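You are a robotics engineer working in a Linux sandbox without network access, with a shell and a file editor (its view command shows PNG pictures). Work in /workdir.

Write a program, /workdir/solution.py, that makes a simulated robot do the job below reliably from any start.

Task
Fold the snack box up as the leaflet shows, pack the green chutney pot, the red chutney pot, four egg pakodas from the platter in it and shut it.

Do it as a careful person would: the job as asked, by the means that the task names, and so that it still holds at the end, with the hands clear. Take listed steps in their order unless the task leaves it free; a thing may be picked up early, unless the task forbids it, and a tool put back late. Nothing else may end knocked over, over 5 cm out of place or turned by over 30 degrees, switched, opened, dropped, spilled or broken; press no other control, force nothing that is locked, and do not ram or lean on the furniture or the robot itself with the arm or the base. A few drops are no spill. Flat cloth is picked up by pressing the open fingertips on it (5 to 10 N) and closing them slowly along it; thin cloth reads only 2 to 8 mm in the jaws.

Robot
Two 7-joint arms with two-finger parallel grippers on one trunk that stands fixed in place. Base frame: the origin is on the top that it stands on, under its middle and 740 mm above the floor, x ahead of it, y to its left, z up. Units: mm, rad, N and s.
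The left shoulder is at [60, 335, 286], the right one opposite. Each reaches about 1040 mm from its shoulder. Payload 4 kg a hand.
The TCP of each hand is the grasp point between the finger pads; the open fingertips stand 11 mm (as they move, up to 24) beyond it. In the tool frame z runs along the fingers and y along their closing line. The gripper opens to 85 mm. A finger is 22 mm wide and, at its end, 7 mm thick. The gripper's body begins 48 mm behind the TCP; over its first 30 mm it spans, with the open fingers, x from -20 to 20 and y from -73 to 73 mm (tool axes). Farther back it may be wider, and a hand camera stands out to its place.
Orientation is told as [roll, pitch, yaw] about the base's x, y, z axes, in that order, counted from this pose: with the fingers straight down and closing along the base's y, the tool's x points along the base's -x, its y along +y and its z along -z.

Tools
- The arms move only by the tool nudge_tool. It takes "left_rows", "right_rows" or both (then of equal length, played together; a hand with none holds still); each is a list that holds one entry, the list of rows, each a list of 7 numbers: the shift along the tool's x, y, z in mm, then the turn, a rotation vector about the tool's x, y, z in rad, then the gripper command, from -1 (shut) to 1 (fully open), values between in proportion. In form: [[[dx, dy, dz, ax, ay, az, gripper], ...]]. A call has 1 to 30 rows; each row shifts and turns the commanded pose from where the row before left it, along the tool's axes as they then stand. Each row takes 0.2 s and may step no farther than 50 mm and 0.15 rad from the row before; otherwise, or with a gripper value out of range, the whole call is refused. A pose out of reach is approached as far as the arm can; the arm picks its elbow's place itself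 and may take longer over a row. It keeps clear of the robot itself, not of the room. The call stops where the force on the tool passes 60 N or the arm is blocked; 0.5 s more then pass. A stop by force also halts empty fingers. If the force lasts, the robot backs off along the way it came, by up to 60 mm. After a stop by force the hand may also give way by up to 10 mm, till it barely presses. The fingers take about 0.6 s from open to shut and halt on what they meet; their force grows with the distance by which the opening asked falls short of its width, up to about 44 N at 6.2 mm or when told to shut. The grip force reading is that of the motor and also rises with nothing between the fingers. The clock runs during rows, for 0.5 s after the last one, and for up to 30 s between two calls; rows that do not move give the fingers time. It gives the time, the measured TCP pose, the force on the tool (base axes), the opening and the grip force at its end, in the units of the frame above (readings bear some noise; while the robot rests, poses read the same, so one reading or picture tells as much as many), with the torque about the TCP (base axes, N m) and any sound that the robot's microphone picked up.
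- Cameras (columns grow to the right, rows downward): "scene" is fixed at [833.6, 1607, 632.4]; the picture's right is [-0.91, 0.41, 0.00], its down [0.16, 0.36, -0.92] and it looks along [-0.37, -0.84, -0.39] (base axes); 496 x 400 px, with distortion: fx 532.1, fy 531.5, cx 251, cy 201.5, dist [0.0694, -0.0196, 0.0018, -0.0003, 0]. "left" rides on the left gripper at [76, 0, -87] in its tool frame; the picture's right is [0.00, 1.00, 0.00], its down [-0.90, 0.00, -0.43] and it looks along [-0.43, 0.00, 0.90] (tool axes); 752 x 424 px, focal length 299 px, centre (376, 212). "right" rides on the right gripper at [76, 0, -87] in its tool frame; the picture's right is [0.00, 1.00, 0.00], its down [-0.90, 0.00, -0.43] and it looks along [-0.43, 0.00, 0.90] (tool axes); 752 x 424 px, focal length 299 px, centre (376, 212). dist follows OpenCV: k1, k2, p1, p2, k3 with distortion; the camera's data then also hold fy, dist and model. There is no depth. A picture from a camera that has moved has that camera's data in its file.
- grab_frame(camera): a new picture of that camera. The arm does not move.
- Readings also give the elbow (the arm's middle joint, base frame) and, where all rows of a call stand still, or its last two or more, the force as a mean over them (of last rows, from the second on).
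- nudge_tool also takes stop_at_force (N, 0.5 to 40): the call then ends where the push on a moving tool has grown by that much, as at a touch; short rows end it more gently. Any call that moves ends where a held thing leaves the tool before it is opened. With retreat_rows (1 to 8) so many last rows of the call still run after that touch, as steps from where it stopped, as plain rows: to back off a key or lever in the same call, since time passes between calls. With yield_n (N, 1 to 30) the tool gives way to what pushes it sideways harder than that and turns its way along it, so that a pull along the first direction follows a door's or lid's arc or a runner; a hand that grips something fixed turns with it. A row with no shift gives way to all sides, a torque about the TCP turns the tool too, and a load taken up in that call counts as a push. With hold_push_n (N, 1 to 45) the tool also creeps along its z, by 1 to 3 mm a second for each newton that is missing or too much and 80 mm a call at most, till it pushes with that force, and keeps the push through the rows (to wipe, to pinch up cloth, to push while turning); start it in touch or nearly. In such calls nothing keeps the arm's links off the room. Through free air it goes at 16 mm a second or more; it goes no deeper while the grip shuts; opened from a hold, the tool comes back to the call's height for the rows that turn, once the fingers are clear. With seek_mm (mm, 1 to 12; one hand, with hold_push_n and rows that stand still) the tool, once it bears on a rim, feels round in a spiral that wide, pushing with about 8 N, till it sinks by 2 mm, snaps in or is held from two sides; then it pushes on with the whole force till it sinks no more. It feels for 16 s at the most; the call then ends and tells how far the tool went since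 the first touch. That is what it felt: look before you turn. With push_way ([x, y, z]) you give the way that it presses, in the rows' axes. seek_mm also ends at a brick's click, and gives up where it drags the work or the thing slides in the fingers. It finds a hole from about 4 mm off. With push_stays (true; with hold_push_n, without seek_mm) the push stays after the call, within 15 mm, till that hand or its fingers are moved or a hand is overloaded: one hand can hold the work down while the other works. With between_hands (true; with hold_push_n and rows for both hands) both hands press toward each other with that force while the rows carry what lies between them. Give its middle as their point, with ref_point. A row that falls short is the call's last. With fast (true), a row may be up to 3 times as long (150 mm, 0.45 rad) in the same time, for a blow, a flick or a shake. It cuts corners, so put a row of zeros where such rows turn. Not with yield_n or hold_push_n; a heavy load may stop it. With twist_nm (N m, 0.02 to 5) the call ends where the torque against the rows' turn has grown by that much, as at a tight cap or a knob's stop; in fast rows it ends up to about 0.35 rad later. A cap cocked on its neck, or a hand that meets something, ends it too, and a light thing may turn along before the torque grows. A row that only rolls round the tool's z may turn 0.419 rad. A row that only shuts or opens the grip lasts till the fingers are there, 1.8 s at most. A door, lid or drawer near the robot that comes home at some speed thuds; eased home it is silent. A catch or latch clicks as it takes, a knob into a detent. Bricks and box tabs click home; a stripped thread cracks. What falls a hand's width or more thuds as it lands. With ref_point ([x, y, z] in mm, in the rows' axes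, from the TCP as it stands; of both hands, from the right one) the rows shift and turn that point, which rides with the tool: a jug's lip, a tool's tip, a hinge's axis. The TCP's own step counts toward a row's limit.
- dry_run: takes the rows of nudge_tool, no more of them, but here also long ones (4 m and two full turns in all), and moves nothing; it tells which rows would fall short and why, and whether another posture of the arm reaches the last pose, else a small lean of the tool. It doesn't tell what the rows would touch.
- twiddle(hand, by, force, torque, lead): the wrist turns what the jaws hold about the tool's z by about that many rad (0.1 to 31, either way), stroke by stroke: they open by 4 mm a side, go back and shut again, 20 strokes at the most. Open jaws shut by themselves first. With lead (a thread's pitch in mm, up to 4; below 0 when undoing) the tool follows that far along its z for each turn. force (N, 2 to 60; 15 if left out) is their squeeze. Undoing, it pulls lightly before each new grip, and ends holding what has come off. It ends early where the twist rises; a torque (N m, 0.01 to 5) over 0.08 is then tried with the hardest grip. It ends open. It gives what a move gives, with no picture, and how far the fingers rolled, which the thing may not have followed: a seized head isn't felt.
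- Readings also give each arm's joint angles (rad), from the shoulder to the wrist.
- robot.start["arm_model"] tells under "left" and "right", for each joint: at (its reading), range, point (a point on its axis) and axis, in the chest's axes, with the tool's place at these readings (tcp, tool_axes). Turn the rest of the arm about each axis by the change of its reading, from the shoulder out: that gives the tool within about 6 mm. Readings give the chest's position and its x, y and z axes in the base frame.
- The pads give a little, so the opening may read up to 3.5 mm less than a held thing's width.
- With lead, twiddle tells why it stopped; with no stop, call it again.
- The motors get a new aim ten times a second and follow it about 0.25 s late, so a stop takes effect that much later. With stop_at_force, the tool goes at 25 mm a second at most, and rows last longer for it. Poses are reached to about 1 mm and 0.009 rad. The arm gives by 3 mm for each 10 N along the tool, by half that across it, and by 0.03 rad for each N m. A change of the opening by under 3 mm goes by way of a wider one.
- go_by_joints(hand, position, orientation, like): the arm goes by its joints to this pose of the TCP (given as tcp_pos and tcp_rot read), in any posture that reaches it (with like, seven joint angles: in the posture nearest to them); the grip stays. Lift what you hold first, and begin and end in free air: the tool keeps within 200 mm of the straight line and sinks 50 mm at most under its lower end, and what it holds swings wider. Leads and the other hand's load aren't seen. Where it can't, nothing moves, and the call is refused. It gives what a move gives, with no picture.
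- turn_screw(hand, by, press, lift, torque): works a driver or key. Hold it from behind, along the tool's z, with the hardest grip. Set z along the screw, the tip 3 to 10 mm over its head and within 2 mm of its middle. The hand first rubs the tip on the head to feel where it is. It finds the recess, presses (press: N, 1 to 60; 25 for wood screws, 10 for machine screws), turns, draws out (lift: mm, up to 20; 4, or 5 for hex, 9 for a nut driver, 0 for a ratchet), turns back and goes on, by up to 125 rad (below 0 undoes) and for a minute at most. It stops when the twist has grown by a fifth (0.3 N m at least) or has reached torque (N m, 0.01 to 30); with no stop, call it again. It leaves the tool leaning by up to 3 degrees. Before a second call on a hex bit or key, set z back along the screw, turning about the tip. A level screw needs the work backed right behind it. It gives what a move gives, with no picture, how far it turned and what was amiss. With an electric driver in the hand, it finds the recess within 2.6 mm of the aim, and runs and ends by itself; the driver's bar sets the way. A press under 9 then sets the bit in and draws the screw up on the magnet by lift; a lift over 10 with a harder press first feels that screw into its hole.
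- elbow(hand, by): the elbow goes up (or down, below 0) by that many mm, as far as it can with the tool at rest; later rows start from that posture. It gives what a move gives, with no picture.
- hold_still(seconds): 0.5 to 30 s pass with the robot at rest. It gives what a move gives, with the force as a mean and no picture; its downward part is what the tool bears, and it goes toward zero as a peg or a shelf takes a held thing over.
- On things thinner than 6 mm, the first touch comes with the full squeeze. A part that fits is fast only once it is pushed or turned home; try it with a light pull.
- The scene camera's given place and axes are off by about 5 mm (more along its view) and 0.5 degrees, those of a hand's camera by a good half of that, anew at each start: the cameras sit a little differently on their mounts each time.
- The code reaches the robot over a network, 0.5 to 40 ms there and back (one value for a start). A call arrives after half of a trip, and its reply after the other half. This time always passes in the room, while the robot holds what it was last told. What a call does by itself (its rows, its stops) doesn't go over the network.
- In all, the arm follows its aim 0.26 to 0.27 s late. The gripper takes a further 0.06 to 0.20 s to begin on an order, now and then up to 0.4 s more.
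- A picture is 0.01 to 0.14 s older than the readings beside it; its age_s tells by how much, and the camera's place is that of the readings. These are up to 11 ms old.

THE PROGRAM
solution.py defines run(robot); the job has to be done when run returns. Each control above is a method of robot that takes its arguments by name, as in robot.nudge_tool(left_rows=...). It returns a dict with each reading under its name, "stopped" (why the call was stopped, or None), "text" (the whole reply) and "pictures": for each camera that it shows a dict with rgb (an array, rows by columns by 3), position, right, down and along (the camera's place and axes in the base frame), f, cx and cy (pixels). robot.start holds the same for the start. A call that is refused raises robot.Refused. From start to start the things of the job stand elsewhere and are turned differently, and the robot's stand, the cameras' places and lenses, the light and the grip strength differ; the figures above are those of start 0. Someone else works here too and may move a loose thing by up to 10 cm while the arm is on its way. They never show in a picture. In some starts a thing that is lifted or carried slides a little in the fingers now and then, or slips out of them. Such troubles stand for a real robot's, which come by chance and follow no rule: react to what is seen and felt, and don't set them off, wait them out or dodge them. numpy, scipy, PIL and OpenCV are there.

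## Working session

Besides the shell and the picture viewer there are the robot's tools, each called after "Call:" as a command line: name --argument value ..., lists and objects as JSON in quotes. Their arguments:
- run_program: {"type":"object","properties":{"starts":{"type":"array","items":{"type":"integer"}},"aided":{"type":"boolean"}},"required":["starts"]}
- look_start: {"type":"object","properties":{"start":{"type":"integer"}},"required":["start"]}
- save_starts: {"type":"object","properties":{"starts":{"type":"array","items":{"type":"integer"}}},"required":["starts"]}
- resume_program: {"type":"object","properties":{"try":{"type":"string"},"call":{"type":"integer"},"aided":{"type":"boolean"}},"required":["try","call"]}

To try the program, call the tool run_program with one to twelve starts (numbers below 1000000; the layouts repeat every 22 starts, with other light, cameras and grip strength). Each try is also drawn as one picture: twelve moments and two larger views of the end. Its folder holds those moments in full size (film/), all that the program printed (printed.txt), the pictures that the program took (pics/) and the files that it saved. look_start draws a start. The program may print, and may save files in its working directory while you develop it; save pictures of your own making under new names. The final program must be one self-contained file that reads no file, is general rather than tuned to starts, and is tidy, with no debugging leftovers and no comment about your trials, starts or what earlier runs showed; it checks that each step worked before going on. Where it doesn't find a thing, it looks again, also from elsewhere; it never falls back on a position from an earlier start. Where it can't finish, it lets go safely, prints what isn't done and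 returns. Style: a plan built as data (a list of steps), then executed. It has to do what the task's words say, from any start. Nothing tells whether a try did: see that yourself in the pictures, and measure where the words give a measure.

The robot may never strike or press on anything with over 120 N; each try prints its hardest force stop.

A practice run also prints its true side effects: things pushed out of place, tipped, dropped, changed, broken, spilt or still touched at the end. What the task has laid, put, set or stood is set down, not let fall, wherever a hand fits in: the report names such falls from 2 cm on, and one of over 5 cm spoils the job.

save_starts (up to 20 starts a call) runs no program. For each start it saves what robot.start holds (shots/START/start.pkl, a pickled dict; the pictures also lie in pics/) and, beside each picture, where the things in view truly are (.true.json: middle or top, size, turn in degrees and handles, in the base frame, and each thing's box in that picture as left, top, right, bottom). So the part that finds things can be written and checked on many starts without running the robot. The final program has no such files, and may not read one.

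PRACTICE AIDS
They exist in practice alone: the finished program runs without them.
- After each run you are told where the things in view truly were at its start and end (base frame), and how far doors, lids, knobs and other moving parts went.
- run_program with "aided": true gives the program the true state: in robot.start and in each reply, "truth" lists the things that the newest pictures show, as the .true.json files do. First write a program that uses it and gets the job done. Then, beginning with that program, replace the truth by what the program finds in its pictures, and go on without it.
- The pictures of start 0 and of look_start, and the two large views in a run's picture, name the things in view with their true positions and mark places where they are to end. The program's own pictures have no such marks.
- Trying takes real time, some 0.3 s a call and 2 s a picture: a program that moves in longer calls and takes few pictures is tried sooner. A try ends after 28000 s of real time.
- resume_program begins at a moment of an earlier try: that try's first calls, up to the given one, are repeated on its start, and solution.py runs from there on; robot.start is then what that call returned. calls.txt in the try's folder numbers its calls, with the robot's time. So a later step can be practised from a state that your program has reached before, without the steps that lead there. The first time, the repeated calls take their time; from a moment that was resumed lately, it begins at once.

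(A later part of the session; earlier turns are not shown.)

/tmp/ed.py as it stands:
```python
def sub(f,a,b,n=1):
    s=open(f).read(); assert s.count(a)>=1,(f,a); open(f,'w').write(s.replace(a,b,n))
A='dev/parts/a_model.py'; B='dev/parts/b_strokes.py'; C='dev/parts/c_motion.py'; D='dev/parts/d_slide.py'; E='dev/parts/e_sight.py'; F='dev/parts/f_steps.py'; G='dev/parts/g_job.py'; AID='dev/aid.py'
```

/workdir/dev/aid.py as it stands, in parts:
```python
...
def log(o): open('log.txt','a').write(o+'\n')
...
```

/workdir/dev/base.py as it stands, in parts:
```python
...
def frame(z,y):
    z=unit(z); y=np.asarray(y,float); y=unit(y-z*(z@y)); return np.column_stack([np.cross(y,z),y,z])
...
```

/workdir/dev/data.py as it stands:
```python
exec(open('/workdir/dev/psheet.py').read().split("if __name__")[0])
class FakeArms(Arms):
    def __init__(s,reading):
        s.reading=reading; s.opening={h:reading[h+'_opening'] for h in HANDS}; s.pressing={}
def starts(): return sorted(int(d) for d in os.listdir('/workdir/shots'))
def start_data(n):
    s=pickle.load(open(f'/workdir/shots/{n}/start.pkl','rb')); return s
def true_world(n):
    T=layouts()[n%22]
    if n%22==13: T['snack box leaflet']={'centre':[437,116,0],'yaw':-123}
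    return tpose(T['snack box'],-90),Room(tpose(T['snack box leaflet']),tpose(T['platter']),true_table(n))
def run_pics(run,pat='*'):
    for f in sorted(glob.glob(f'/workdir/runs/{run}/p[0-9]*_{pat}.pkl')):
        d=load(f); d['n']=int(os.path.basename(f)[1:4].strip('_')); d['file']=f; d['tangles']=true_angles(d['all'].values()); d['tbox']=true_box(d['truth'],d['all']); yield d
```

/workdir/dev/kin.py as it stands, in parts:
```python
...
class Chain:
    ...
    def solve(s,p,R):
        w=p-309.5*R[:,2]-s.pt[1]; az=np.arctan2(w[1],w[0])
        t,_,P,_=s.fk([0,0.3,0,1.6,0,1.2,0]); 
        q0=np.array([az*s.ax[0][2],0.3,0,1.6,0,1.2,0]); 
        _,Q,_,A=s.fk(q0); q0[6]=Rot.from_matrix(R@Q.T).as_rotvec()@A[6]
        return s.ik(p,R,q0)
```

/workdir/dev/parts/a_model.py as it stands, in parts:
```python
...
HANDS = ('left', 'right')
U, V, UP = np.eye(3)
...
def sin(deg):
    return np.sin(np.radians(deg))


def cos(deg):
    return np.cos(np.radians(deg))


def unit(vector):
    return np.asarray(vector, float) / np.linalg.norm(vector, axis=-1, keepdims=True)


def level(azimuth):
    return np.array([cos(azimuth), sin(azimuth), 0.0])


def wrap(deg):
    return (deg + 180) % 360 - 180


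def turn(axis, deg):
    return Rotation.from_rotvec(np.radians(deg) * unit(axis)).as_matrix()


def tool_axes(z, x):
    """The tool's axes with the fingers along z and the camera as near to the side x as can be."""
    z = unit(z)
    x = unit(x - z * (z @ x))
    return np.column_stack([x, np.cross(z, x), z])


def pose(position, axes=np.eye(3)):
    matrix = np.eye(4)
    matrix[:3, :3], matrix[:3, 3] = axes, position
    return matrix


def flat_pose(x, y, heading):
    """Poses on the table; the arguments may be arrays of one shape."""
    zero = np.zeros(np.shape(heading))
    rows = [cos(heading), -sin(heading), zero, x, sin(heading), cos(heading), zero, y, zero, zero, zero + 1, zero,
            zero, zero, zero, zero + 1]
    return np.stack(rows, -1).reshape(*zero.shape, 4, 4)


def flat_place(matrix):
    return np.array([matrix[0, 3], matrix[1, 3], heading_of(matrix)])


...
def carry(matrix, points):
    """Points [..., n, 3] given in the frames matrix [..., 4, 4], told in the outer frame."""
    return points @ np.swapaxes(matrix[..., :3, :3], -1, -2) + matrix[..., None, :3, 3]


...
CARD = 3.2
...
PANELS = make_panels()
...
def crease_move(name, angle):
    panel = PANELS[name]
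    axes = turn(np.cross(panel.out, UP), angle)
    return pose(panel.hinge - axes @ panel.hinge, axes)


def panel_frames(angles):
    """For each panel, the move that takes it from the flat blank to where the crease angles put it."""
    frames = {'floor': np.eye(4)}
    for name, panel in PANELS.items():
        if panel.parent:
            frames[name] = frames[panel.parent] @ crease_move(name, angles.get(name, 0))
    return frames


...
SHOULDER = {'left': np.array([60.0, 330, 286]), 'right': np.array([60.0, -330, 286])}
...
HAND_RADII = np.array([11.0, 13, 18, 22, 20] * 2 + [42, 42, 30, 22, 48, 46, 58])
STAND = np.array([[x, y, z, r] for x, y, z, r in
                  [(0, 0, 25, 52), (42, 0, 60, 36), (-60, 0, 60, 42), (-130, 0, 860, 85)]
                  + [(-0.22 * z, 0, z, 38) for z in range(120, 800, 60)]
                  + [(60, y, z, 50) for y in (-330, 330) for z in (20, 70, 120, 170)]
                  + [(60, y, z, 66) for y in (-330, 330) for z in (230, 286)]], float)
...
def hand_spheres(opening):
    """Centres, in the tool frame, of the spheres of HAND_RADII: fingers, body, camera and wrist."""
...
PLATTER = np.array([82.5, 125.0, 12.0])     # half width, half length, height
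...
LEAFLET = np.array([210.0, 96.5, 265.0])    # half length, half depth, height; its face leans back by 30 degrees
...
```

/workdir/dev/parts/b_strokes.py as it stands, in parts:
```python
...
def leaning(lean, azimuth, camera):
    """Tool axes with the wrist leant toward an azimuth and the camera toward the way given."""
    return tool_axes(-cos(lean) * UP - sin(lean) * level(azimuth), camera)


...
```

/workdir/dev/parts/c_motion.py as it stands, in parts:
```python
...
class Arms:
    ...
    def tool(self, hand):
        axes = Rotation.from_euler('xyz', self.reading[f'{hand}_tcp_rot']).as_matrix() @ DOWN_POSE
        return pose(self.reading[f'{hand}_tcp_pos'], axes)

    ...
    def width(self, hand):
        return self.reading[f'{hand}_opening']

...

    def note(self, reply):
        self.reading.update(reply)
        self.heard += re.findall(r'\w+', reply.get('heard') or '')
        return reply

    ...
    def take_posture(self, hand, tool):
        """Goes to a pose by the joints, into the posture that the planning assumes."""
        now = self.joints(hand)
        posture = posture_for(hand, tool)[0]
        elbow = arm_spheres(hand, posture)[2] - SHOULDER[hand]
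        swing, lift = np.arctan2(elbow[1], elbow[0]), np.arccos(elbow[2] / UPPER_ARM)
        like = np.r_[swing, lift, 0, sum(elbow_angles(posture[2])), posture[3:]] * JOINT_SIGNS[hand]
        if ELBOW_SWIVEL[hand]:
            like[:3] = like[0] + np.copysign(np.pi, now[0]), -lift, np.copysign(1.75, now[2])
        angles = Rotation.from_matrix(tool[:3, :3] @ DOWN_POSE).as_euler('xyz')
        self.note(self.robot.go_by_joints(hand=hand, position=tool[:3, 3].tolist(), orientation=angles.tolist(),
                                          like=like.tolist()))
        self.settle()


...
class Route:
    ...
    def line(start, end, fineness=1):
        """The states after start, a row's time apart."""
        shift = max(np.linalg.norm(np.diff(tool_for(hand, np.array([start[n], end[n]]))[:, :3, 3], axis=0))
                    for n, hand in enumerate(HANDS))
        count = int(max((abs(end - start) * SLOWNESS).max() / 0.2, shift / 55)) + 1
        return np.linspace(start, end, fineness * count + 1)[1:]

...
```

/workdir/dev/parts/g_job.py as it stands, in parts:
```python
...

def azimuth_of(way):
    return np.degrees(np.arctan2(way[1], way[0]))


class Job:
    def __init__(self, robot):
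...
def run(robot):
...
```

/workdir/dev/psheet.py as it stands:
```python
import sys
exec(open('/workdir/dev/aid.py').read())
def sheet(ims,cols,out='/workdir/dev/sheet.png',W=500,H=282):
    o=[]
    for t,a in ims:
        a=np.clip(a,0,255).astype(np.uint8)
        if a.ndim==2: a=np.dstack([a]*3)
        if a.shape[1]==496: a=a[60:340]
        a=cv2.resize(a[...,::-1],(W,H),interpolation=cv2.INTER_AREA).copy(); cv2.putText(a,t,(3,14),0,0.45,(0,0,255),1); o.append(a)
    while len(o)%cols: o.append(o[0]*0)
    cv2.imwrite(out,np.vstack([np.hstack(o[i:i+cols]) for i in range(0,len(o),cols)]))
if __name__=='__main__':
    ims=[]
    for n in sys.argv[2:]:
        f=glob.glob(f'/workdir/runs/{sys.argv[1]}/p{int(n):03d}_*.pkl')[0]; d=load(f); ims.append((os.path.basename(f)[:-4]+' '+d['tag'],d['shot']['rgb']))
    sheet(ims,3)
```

```bash
cd /workdir; cat > dev/parts/e_sight.py <<'E'


# ---------------------------------------------------------------- pictures

CAMERA_POSE = pose([76, 0, -87], tool_axes([-0.43, 0, 0.903], V))
HALF_VIEW = np.array([1.2, 0.67])       # tangents of a hand camera's half angles of view, less a margin
COARSE = 4                              # masks are worked out for every so many pixels


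def hidden(eyes, points, centres, radii):
    """Whether spheres [..., m, 3] stand between cameras [..., 3] and points [n, 3]."""
    rays, centres = points - eyes[..., None, :], centres - eyes[..., None, :]
    lengths = np.linalg.norm(rays, axis=-1, keepdims=True)
    along = (rays / lengths) @ np.swapaxes(centres, -1, -2)
    return (((centres ** 2).sum(-1)[..., None, :] - along ** 2 < radii ** 2) & (along > 0) & (along < lengths)).any(-1)


def viewpoints(hand, target, distances):
    """Tool poses from which the camera sees a point beside the fingers, and what speaks against each."""
    azimuth, tools, costs = azimuth_of(SHOULDER[hand] - target), [], []
    leans = [(0, 0), *product((16, 30), range(0, 360, 60))]
    for distance, (lean, side), roll in product(distances, leans, range(0, 360, 30)):
        sight = leaning(lean, azimuth + side, level(roll))
        axes = sight @ turn(V, 5)
        tools.append(pose(target - distance * sight[:, 2] - axes @ CAMERA_POSE[:3, 3], axes))
        costs.append(0.12 * lean + 0.01 * distance)
    return np.array(tools), np.array(costs)


def share_in_view(tools, points, opening):
    cameras = tools @ CAMERA_POSE
    local = carry(np.linalg.inv(cameras), points)
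    framed = (abs(local[..., :2]) < HALF_VIEW * local[..., 2:]).all(-1)
    eyes = cameras[:, :3, 3]
    framed &= ~hidden(eyes, points, carry(tools, hand_spheres(opening)[:11]), HAND_RADII[:11] + 3)
    framed &= ~hidden(eyes, points, STAND[:, :3], STAND[:, 3])
    return framed.mean(-1)


def ramp(values, low, high):
    """Evidence that rises from -1 at low to 1 at high."""
    return np.clip((2 * values - low - high) / (high - low), -1, 1)


def sample(image, pixels):
    """The values of an image at pixels [m, n, 2]; 0 outside of it."""
    pixels = np.asarray(pixels, np.float32)
    if not pixels.size:
        return np.zeros(pixels.shape[:2], np.float32)
    return cv2.remap(image.astype(np.float32, copy=False), pixels, None, cv2.INTER_LINEAR)


def depths(rays, polygons):
    """Where rays [n, 3] from the origin meet convex polygons [m, corners, 3], in ray lengths; inf if they miss."""
    sides = np.cross(polygons, np.roll(polygons, -1, 1))
    normals = sides.sum(1)
    reach = (normals * polygons[:, 0]).sum(-1)
    inside = (sides * np.sign(reach)[:, None, None] @ rays.T >= 0).all(1)
    return np.where(inside, reach[:, None] / (normals @ rays.T + 1e-9), np.inf)


class Picture:
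    """A picture without distortion or colour cast, and where it was taken from.

    light, red and yellow are the logarithms of brightness, red over green and green over blue, all 0 on lit card.
    tone is high on card, even in the shade, and low on wood and on the card's cut edges."""

    def __init__(self, camera, shot, mounts, body):
        self.camera, self.mounts = camera, mounts
        self.given = pose(shot['position'], tool_axes(np.array(shot['along']), np.array(shot['right'])))
        self.lens = np.array([[shot['f'], 0, shot['cx']], [0, shot.get('fy', shot['f']), shot['cy']], [0, 0, 1.0]])
        rgb = np.asarray(shot['rgb'], np.float32)
        self.size = rgb.shape[1::-1]
        if shot.get('dist') is not None:
            maps = cv2.initUndistortRectifyMap(self.lens, np.array(shot['dist'], float), None, self.lens, self.size,
                                               cv2.CV_32FC1)
            rgb = cv2.remap(rgb, *maps, cv2.INTER_LINEAR, borderMode=cv2.BORDER_REPLICATE)
        colours = np.log(cv2.GaussianBlur(rgb, (0, 0), 0.7) + 8) @ np.float32([[1 / 3, 1, 0], [1 / 3, -1, 1], [1 / 3, 0, -1]])
        some = colours[::COARSE, ::COARSE].reshape(-1, 3)
        whiteness = some[:, 0] - some[:, 1:].sum(1) - 9 * np.maximum(np.hypot(*some[:, 1:].T) - 0.12, 0)
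        white = np.median(some[whiteness >= np.percentile(whiteness, 91)], 0)
        self.light, self.red, self.yellow = np.moveaxis(colours - white, -1, 0)
        self.tone = self.light - 4 * np.maximum(self.red, -0.05)
        dark = cv2.morphologyEx(np.uint8(self.light + 4 * self.red < -1.2), cv2.MORPH_OPEN, np.ones((9, 9)))
        self.clear = ~self.mask_spheres(*body) & (cv2.dilate(dark, np.ones((7, 7))) == 0)

    @property
    def place(self):
        return self.given @ self.mounts[self.camera]

    def project(self, points):
        """Pixels of points in the base frame."""
        return self.pixels(carry(np.linalg.inv(self.place), points))

    def pixels(self, local):
        """Pixels of points in the camera's frame; those behind it land far outside."""
        return np.where(local[..., 2:] > 10, local[..., :2] / np.maximum(local[..., 2:], 10), 9) * self.lens.diagonal()[:2] + self.lens[:2, 2]

    def rays(self, pixels):
        return np.column_stack([(pixels - self.lens[:2, 2]) / self.lens.diagonal()[:2], np.ones(len(pixels))])

    def mask(self, covers):
        """The pixels whose rays, in the camera's frame, pass a test."""
        grid = np.stack(np.meshgrid(*(np.arange(size // COARSE) for size in self.size)), -1)
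        covered = covers(self.rays(grid.reshape(-1, 2) * COARSE + (COARSE - 1) / 2)).reshape(grid.shape[:2])
        return cv2.resize(np.float32(covered), self.size) > 0.1

    def mask_spheres(self, centres, radii):
        centres = carry(np.linalg.inv(self.place), centres)
        apart = np.linalg.norm(centres, axis=1) > radii + 25
        return self.mask(lambda rays: hidden(np.zeros(3), 3000 * rays, centres[apart], radii[apart]))

    def mask_polygons(self, polygons):
        local = carry(np.linalg.inv(self.place), polygons)
        return self.mask(lambda rays: np.isfinite(depths(rays, local)).any(0))


# ---------------------------------------------------------------- finding things roughly
# A pattern is a set of points, fixed to a thing, with weights that tell whether the thing should show there.

CORNERS = np.array([np.pad(panel.outline, ((0, 7 - len(panel.outline)), (0, 0)), 'edge') for panel in PANELS.values()])


def card_polygons(box, angles):
    return carry(box @ np.array(list(panel_frames(angles).values())), CORNERS)


def leaflet_polygons(place, margin=10):
    """The leaflet's face, foot and prop."""
    x, y, z = LEAFLET + margin
    section = [(-y, 0), (z * np.tan(np.radians(30)) - y, z), (y, 0)]
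    return carry(place, np.array([[(-x, *start), (x, *start), (x, *end), (-x, *end)]
                                  for start, end in zip(section, section[1:] + section[:1])]))


def balanced(inner, outer):
    return np.vstack([inner, outer]), np.r_[np.full(len(inner), 0.5 / len(inner)), np.full(len(outer), -0.5 / len(outer))]


def card_pattern(eye, angles, step=14):
    """Points of the table on either side of the rim of the card's outline, for an eye in the box frame."""
    grid = np.stack(np.meshgrid(np.arange(-480, 330, step), np.arange(-280, 281, step), [CARD / 2], indexing='ij'), -1)[:, :, 0]
    covered = np.isfinite(depths(grid.reshape(-1, 3) - eye, card_polygons(np.eye(4), angles) - eye)).any(0)
    covered = ndimage.binary_closing(covered.reshape(grid.shape[:2]))
    some = np.indices(covered.shape).sum(0) % 2 == 0
    return balanced(grid[some & covered & ~ndimage.binary_erosion(covered, iterations=2)],
                    grid[some & ~covered & ndimage.binary_dilation(covered, iterations=2)])


def platter_pattern():
    def rim(margin):
        x, y = PLATTER[:2] + margin
        corners = np.array([(-x, -y), (x, -y), (x, y), (-x, y)])
        return np.linspace(corners, np.roll(corners, -1, 0), 6, endpoint=False).reshape(-1, 2)

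    return balanced(np.insert(np.vstack([rim(-4), rim(-14)]), 2, PLATTER[2], 1),
                    np.insert(np.vstack([rim(8), rim(20)]), 2, PLATTER[2] / 2, 1))


def leaflet_pattern():
    def face(xs, slopes):
        return [(x, slope * sin(30) - LEAFLET[1], slope * cos(30)) for x, slope in product(xs, slopes)]

    along, end = np.linspace(-190, 190, 12), LEAFLET[0]
    return balanced(face(along, (5, 20, 120, 280)) + face((5 - end, 18 - end, end - 18, end - 5), range(20, 300, 40)),
                    [(x, -LEAFLET[1] - gap, 0) for x, gap in product(along, (6, 22))]
                    + face((-6 - end, -20 - end, end + 20, end + 6), range(0, 300, 40)))


def ring(radius, height, count=16):
    return np.array([radius * level(azimuth) + height * UP for azimuth in np.arange(count) * 360 / count])


def pattern_scores(views, places):
    """How well the pattern fits at places [x, y, heading], summed over views (picture, evidence, points, weights)."""
    scores = np.zeros(len(places))
    for (picture, evidence, points, weights), start in product(views, range(0, len(places), 8000)):
        onto = np.float32(picture.lens @ np.linalg.inv(picture.place)[:3] @ flat_pose(*places[start:start + 8000].T))
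        spots = np.float32(np.insert(points, 3, 1, 1)) @ np.swapaxes(onto, 1, 2)
        pixels = np.where(spots[..., 2:] > 10, spots[..., :2] / np.maximum(spots[..., 2:], 10), -9)
        scores[start:start + 8000] += sample(evidence, pixels) @ weights
    return scores


def hunt(views, middle, span, steps):
    """The place within a span around a middle [x, y, heading] where a pattern fits best, and its score."""
    steps = np.array(steps, float)
    axes = [centre + step * np.arange(-(half // step), half // step + 1) for centre, half, step in zip(middle, span, steps)]
    places = np.stack(np.meshgrid(*axes), -1).reshape(-1, 3)
    around = np.array(list(product((-1, 0, 1), repeat=3))) * (np.array(span) > 0)
    for kept in (40, 10, 3, 1):
        steps /= 2
        places = places[np.argsort(-pattern_scores(views, places))[:kept]]
        places = np.unique((places[:, None] + around * steps).reshape(-1, 3), axis=0)
    scores = pattern_scores(views, places)
    return flat_pose(*places[scores.argmax()]), scores.max()


# ---------------------------------------------------------------- fitting the card's edges

@dataclass(frozen=True)
class Rim:
    """Points along the panels' outlines, on the flat blank."""
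    panel: np.ndarray       # index in PANELS
    point: np.ndarray
    along: np.ndarray
    out: np.ndarray
    cut: np.ndarray         # whether the card ends here, rather than being creased


def make_rim(step=9):
    rows = []
    for index, (name, panel) in enumerate(PANELS.items()):
        creases = [each for title, each in PANELS.items() if each.parent and name in (title, each.parent)]
        for start, end in zip(panel.outline, np.roll(panel.outline, -1, 0)):
            along, count = unit(end - start), int(np.linalg.norm(end - start) / step)
            out = np.cross(along, UP) * np.sign(np.cross(along, UP) @ (start - panel.outline.mean(0)))
            cut = all(max(abs((corner - each.hinge) @ each.out) for corner in (start, end)) > 0.1 for each in creases)
            rows += [(index, start + (end - start) * (k + 0.5) / count, along, out, cut) for k in range(count)]
    return Rim(*map(np.array, zip(*rows)))


RIM = make_rim()


@dataclass(frozen=True)
class Edges:
    """Where a picture should show a step from white card down to something darker."""
    panel: np.ndarray
    point: np.ndarray       # on the flat blank
    pixel: np.ndarray
    normal: np.ndarray      # in the picture, toward the dark


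def expected_edges(picture, clear, box, angles):
    """The card is white up to the rim of each face, and its cut edges are dark."""
    frames = np.linalg.inv(picture.place) @ box @ np.array(list(panel_frames(angles).values()))
    axes = frames[RIM.panel, :3, :3]
    points, along, out = (np.einsum('nij,nj->ni', axes, vectors) for vectors in (RIM.point, RIM.along, RIM.out))
    points += frames[RIM.panel, :3, 3]
    facing = -np.sign((axes[..., 2] * points).sum(1))
    cut_shows = RIM.cut & ((out * unit(points)).sum(1) < -0.3)
    across = np.cross(along, points)
    across *= np.sign((across * out).sum(1))[:, None]
    normals, pixels = unit(across[:, :2] + 1e-9), picture.pixels(points)
    kept = np.flatnonzero(sample(clear, pixels[None])[0] > 0.99)
    hits = depths(picture.rays(np.vstack([pixels[kept] + side * 3.5 * normals[kept] for side in (-1, 1)])),
                  carry(frames, CORNERS)).reshape(len(PANELS), 2, -1) - points[kept, 2]
    inner, outer = np.isfinite(hits).any(0)
    hits[RIM.panel[kept], :, np.arange(len(kept))] = np.inf
    open_view = hits.min((0, 1)) > -7
    near = kept[open_view & inner & (cut_shows[kept] | ~outer)]
    far = kept[open_view & outer & cut_shows[kept] & (hits[:, 1].min(0) > 10)]
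    which, side = np.r_[near, far], np.r_[np.ones(len(near)), -np.ones(len(far))][:, None]
    lift = side * facing[which, None] * CARD / 2
    return Edges(RIM.panel[which], RIM.point[which] + lift * UP,
                 picture.pixels(points[which] + lift * axes[which, :, 2]), side * normals[which])


def find_steps(picture, edges, reach):
    """For each expected edge, how far along its normal the nearest good step lies, and how clear it is (0 to 1)."""
    offsets = np.arange(-reach - 2, reach + 3)
    tones = sample(picture.tone, edges.pixel[:, None] + offsets[:, None] * edges.normal[:, None])
    falls = tones[:, :-2] - tones[:, 2:]
    before, fall, after = falls[:, :-2], falls[:, 1:-1], falls[:, 2:]
    clarity = np.clip(np.minimum(fall / 0.3, (tones[:, :-4] + 1.15) / 0.3), 0, 1) * (fall >= np.maximum(before, after))
    shifts = offsets[2:-2] + 0.5 * (after - before) / np.maximum(2 * fall - before - after, 1e-3)
    best = (clarity * (1 - 0.4 * abs(offsets[2:-2]) / reach)).argmax(1)[:, None]
    return np.take_along_axis(shifts, best, 1)[:, 0], np.take_along_axis(clarity, best, 1)[:, 0]


def edge_support(views, box, angles):
    """For each panel, how many edges the views (picture, clear) should show, and how many they do."""
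    due, shown = np.zeros((2, len(PANELS)))
    for picture, clear in views:
        edges = expected_edges(picture, clear, box, angles)
        shifts, clarity = find_steps(picture, edges, 3)
        due += TRUST[picture.camera] * np.bincount(edges.panel, minlength=len(PANELS))
        shown += TRUST[picture.camera] * np.bincount(edges.panel, clarity / (1 + (shifts / 2.5) ** 4), len(PANELS))
    return due, shown


TRUST = {'left': 1.0, 'right': 1.0, 'scene': 0.35}


def edge_score(views, box, angles):
    due, shown = edge_support(views, box, angles)
    return shown.sum() - 0.4 * due.sum()


def fit_edges(views, box, angles, reaches, panels=(), camera=None, leeway=10.0):
    """Draws the model onto the edges that the views show within ever shorter reaches. The box's place, the angles
    of some panels and the mount of a camera give way; the mount is changed in place."""
    mounts = views[0][0].mounts
    mount = mounts.get(camera)
    scales = np.r_[leeway, leeway, leeway / 3, [5.0] * len(panels), ([4.0] * 3 + [0.4] * 3) * (camera is not None)]

    def state(change):
        change = change * scales
        if camera:
            mounts[camera] = mount @ pose(change[-6:-3], Rotation.from_rotvec(change[-3:], degrees=True).as_matrix())
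        return (box @ flat_pose(*change[:3]),
                angles | {name: angles.get(name, 0) + more for name, more in zip(panels, change[3:])})

    def misses(change, matches):
        place, bends = state(change)
        frames = place @ np.array(list(panel_frames(bends).values()))
        return np.concatenate([((picture.project(carry(frames[edges.panel], edges.point[:, None])[:, 0])
                                 - edges.pixel) * edges.normal).sum(1) - shifts for picture, edges, shifts, _ in matches])

    change, nudges = np.zeros(len(scales)), 0.02 * np.eye(len(scales))
    for reach in reaches:
        found = [(picture, expected_edges(picture, clear, *state(change))) for picture, clear in views]
        matches = [(picture, edges, *find_steps(picture, edges, reach)) for picture, edges in found]
        trust = np.concatenate([0.3 * TRUST[picture.camera] * clarity ** 2 for picture, *_, clarity in matches])
        miss = misses(change, matches)
        slopes = np.column_stack([misses(change + nudge, matches) - miss for nudge in nudges]) / 0.02
        step = np.zeros(len(scales))
        for tolerance in np.geomspace(reach / 2, 0.8, 6):
            weighted = slopes.T * trust / (1 + ((miss + slopes @ step) / tolerance) ** 2)
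            step = -np.linalg.solve(weighted @ slopes + np.eye(len(scales)), weighted @ miss + change)
        change = change + step
    return state(change)
E
python - <<'E'
exec(open('/tmp/ed.py').read())
sub(G,'''def azimuth_of(way):
    return np.degrees(np.arctan2(way[1], way[0]))


''','')
sub(A,'''def wrap(deg):''','''def azimuth_of(way):
    return np.degrees(np.arctan2(way[1], way[0]))


def wrap(deg):''')
sub(A,'''    frames = {'floor': np.eye(4)}
    for name, panel in PANELS.items():
        if panel.parent:
            frames[name] = frames[panel.parent] @ crease_move(name, angles.get(name, 0))
    return frames''','''    frames = {'floor': np.eye(4)}
    for name, panel in PANELS.items():
        if panel.parent:
            frames[name] = frames[panel.parent] @ crease_move(name, angles.get(name, 0))
    return frames''')
sub(C,'''    def note(self, reply):''','''    def body(self):
        """Centres and radii of spheres that cover the robot as it stands."""
        centres, radii = [STAND[:, :3]], [STAND[:, 3]]
        for hand in HANDS:
            grip, elbow = carry(self.tool(hand), hand_spheres(self.width(hand))), self.reading[f'{hand}_elbow']
            centres += [grip, np.linspace(SHOULDER[hand], elbow, 9), np.linspace(elbow, grip[-1], 7)]
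            radii += [HAND_RADII + 2, np.full(16, 58)]
        return np.vstack(centres), np.concatenate(radii)

    def note(self, reply):''')
E
cat >> dev/data.py <<'E'
def mounts0(): return {c:np.eye(4) for c in('scene',*HANDS)}
def pic_of(d,mounts):
    p=Picture(d['camera'],d['shot'],mounts,FakeArms(d['reading']).body()); p.rgb=d['shot']['rgb']; return p
def draw(p,clear,box,angles,scale=1):
    im=np.dstack([np.clip((p.tone+1.8)*130,0,255)]*3); im[~clear]*=[.6,.6,1]; im=cv2.resize(im.astype(np.uint8),None,fx=scale,fy=scale,interpolation=cv2.INTER_LINEAR)
    e=expected_edges(p,clear,box,angles); sh,cl=find_steps(p,e,3)
    for px,n,s,c in zip(e.pixel,e.normal,sh,cl):
        a=(px+.5)*scale-.5; cv2.line(im,tuple(np.rint(a*16).astype(int)),tuple(np.rint((a+5*n)*16).astype(int)),(0,220,0) if c>.5 and abs(s)<1.5 else (255,200,0) if c>.5 else (255,0,0),1,cv2.LINE_AA,4)
    return im
E
cat > /tmp/t1.py <<'E'
exec(open('/workdir/dev/data.py').read())
np.set_printoptions(precision=2)
ims=[]
for run in('062_start13','062_start4','062_start3'):
    room=true_world(int(run.split('start')[1]))[1]; M=mounts0(); D=[d for d in run_pics(run) if d['n']<15]
    for h in HANDS:
        P=[pic_of(d,M) for d in D if d['camera']==h]; views=[(p,p.clear&~p.mask_polygons(leaflet_polygons(room.leaflet))) for p in P]
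        tb=D[0]['tbox']; t=time.time()
        b,_=fit_edges(views,tb@flat_pose(3,-3,1),{},(12,6,3,3),camera=h)
        print(run,h,flat_place(np.linalg.inv(tb)@b),M[h][:3,3],Rotation.from_matrix(M[h][:3,:3]).as_rotvec(degrees=True),[x.sum().round() for x in edge_support(views,b,{})],round(time.time()-t,2))
        if run[-2:]=='13': ims+=[('',draw(p,c,b,{})) for p,c in views]
sheet(ims,2,W=752,H=424)
E
python /tmp/t1.py
```

```text
062_start13 left [-1.69  0.4   0.17] [-0.36 -0.57  1.42] [-0.12 -0.1  -0.14] [np.float64(341.0), np.float64(326.0)] 0.02
062_start13 right [-0.72  0.82  0.  ] [ 1.36  1.7  -1.02] [0.17 0.13 0.15] [np.float64(299.0), np.float64(281.0)] 0.02
062_start4 left [-1.78  0.64  0.36] [1.63 1.17 2.53] [-0.22  0.11  0.03] [np.float64(273.0), np.float64(257.0)] 0.02
062_start4 right [-0.56  0.73  0.17] [ 0.07 -4.14 -0.5 ] [-0.21  0.01  0.01] [np.float64(285.0), np.float64(267.0)] 0.02
062_start3 left [ 0.67  0.48 -0.38] [ 2.08 -1.72  3.36] [-0.04  0.18  0.05] [np.float64(288.0), np.float64(263.0)] 0.02
062_start3 right [ 0.21 -0.31  0.04] [3.01 2.61 0.6 ] [-0.07 -0.21 -0.05] [np.float64(309.0), np.float64(257.0)] 0.02
```

View /workdir/dev/sheet.png

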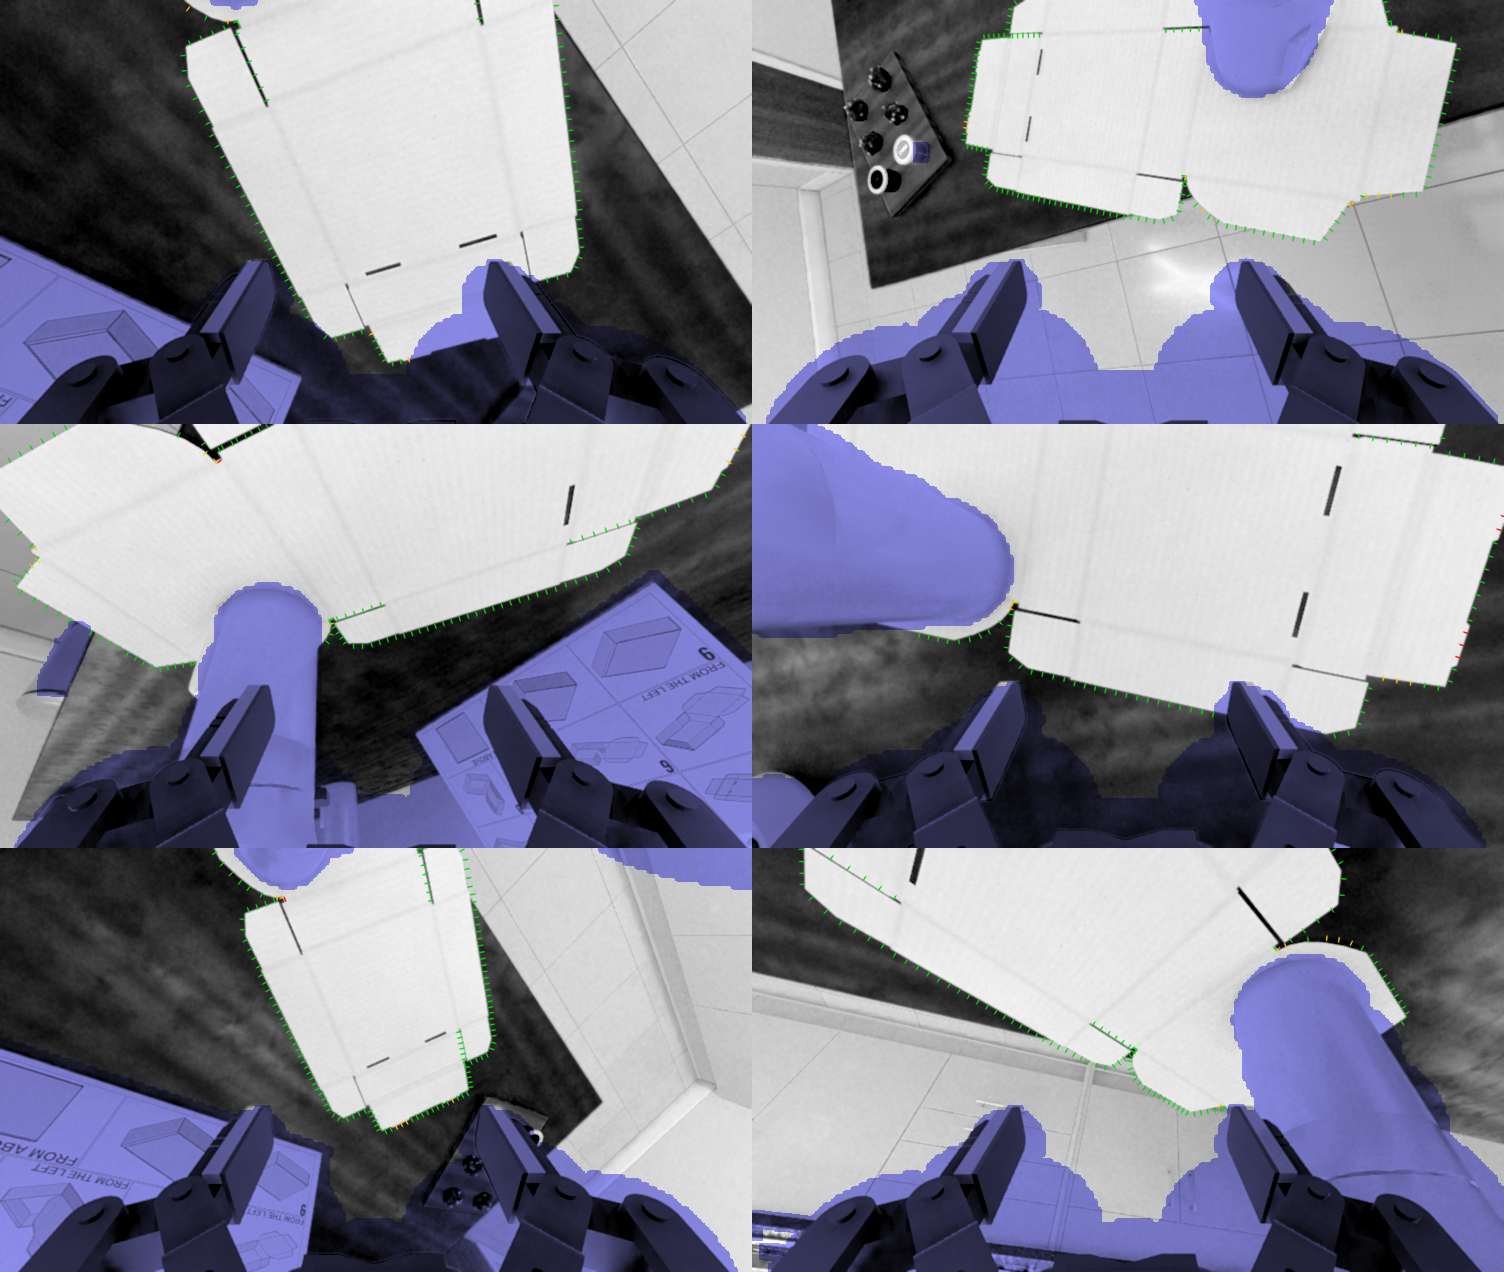

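```bash
cd /workdir; ls runs | tr '\n' ' ' | cut -c1-1500; cat > /tmp/t2.py <<'E'
exec(open('/workdir/dev/data.py').read())
np.set_printoptions(precision=2)
R={}; names=list(PANELS); top=[]
for run in('062_start13','062_start4','062_start3'):
    room=true_world(int(run.split('start')[1]))[1]; M=mounts0(); D=[d for d in run_pics(run) if d['n']<26 and d['camera']!='scene']
    def V_(d): p=pic_of(d,M); return (p,p.clear&~p.mask_polygons(leaflet_polygons(room.leaflet)))
    for h in HANDS:
        views=[V_(d) for d in D if d['camera']==h and d['n']<15]; tb=D[0]['tbox']
        b,_=fit_edges(views,tb,{},(12,6,3,3),camera=h)
        for p,c in views:
            e=expected_edges(p,c,b,{}); sh,cl=find_steps(p,e,7)
            for k in np.flatnonzero(cl>.8):
                r=p.place[:3,:3]@p.rays((e.pixel[k]+sh[k]*e.normal[k])[None])[0]; q=p.place[:3,3]+r*(e.point[k,2]-p.place[2,3])/r[2]
                q=carry(np.linalg.inv(b),q[None])[0]; i=np.argmin(np.linalg.norm(RIM.point[:,:2]-e.point[k,:2],axis=1)+(RIM.panel!=e.panel[k]))
                R.setdefault(i,[]).append((q-e.point[k])@RIM.out[i])
            g=np.stack(np.meshgrid(np.arange(-375,215,.5),np.arange(-150,150,.5),[CARD]),-1)[:,:,0]; px=p.project(carry(b,g)); w=sample(c,px)*(300/p.place[2,3])**4; top.append((sample(np.exp(p.tone),px)*w,w))
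last=None
for i in range(len(RIM.point)):
    key=(RIM.panel[i],*RIM.out[i].round(2))
    if i in R:
        if key!=last: print(); print(names[key[0]],RIM.point[i,:2].round(),RIM.out[i,:2].round(1),end=': '); last=key
        print(f'{np.median(R[i]):.1f}',end=' ')
im=sum(t[0] for t in top)/(sum(t[1] for t in top)+1e-6); im=cv2.cvtColor(np.uint8(np.clip(im*230,0,255)),cv2.COLOR_GRAY2BGR)
for n,p in PANELS.items(): cv2.polylines(im,[np.rint((p.outline[:,:2]+[375,150])*2*16).astype(np.int32)],True,(0,0,255),1,cv2.LINE_AA,4)
cv2.imwrite('dev/sheet.png',im)
E
python /tmp/t2.py
```

```text
003_start0 004_start0 005_start22 006_start22 007_start4 008_start4 009_start4 010_start4 011_start4 012_start4 013_start4 014_start4 016_start8 017_start8 018_start8 019_start8 020_start8 021_start8 022_start8 023_start8 024_start8 025_start8 026_start8 027_start8 028_start8 029_start8 030_start8 031_start8 032_start8 033_start8 034_start8 035_start8 036_start8 037_start8 038_start8 039_start8 040_start8 041_start8 042_start8 043_start8 044_start8 045_start8 046_start8 047_start8 048_start8 049_start8 050_start8 051_start8 052_start8 053_start8 054_start8 055_start8 056_start8 057_start8 058_start8 059_start8 060_start13 060_start3 060_start4 061_start13 061_start3 062_start13 062_start3 062_start4 063_start4 064_start3 065_start3 066_start4 067_start3 068_start3 069_start3 070_start3 

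front wall [144. -82.] [1. 0.]: 2.5 1.3 
inner wall [156. -82.] [ 0. -1.]: 1.7 1.5 1.3 1.0 0.7 
inner wall [201. -76.] [1. 0.]: -0.1 0.1 3.0 3.1 3.0 0.0 0.1 0.1 0.1 0.2 0.2 0.5 3.3 3.2 3.0 -0.1 -0.1 
inner wall [196.  81.] [0. 1.]: -0.4 -0.1 0.3 0.5 0.9 
back wall [-145.  -82.] [-1. -0.]: -0.1 0.0 
back wall [-140.   86.] [-0.  1.]: -0.1 -0.2 -0.2 -0.2 
lid [-150.  -82.] [-0. -1.]: 1.2 1.5 
lid [-317.  -77.] [-1. -0.]: 0.5 0.6 
lid [-312.   82.] [-0.  1.]: 1.1 5.5 1.2 
lid flap [-322.  -74.] [-0.2 -1. ]: 1.9 1.4 0.9 0.3 -0.2 
lid flap [-362.  -61.] [-1. -0.]: -0.2 -0.1 -0.1 -0.1 -0.1 -0.1 -0.1 -0.1 -0.1 -0.1 -0.1 -0.1 -0.2 -0.1 
lid flap [-358.   67.] [-0.2  1. ]: -0.4 0.1 0.6 1.2 1.6 
left wall [  83. -140.] [-0. -1.]: -0.2 -0.3 -0.2 -0.2 -0.2 -0.2 -0.3 -0.2 -0.2 -0.4 -0.3 -0.4 -0.5 -0.4 -0.4 -0.4 -0.4 -0.4 -0.5 
left wing [-153.  -88.] [ 1.  -0.3]: 1.7 
left wing [-160. -102.] [ 0.8 -0.6]: 0.1 
left wing [-169. -111.] [ 0.6 -0.8]: -1.1 -1.6 
left wing [-185. -121.] [ 0.4 -0.9]: -1.1 -0.0 
left wing [-205. -126.] [-0. -1.]: 0.4 0.3 0.4 0.2 0.3 0.3 0.2 0.2 0.1 0.2 
left wing [-295. -122.] [-0.9 -0.4]: -0.1 0.0 0.3 0.4 0.7 
left front ear [ 93. -88.] [-0.  1.]: -0.2 -0.5 -0.5 -0.7 -0.8 -0.6 
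left front ear [147. -93.] [ 1. -0.]: 0.2 0.2 0.1 0.1 
left front ear [ 142. -130.] [ 0.4 -0.9]: -0.6 -0.6 
left front ear [ 123. -138.] [-0. -1.]: 0.1 0.0 -0.0 -0.0 
left back ear [-93. -88.] [0. 1.]: -0.2 -0.3 -0.3 -0.4 -0.3 -0.4 
left back ear [-147.  -93.] [-1.  0.]: 1.1 1.2 1.0 1.1 
left back ear [-142. -130.] [-0.4 -0.9]: -0.1 -0.2 
left back ear [-123. -138.] [ 0. -1.]: -0.1 -0.2 -0.1 -0.5 
right wall [ 83. 140.] [0. 1.]: -0.3 -0.4 -0.2 -0.1 -0.1 -0.2 -0.2 -0.3 -0.3 -0.2 -0.2 -0.2 -0.2 -0.2 -0.2 -0.2 -0.3 -0.2 -0.3 
right wing [-153.   88.] [1.  0.3]: 1.6 
right wing [-160.  102.] [0.8 0.6]: 0.4 
right wing [-169.  111.] [0.6 0.8]: -1.1 -1.3 
right wing [-185.  121.] [0.4 0.9]: -0.9 0.2 
right wing [-205.  126.] [0. 1.]: 0.3 0.3 0.4 0.5 0.5 0.5 0.3 0.5 0.6 0.4 
right wing [-295.  122.] [-0.9  0.4]: 0.2 0.3 0.0 0.0 0.2 
right front ear [93. 88.] [ 0. -1.]: -0.5 -1.1 -0.6 -1.2 -1.1 -0.6 
right front ear [147.  93.] [1. 0.]: 0.2 1.0 1.0 1.1 
right front ear [142. 130.] [0.4 0.9]: -0.5 -0.6 
right front ear [123. 138.] [0. 1.]: -0.4 -0.0 -0.1 -0.3 
right back ear [-93.  88.] [-0. -1.]: -0.3 -0.5 -0.5 -0.5 -0.5 -0.6 
right back ear [-147.   93.] [-1. -0.]: 1.3 0.8 0.9 0.8 
right back ear [-142.  130.] [-0.4  0.9]: -0.2 -0.3 
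right back ear [-123.  138.] [-0.  1.]: -0.2 -0.3 -0.2 -0.3 
```

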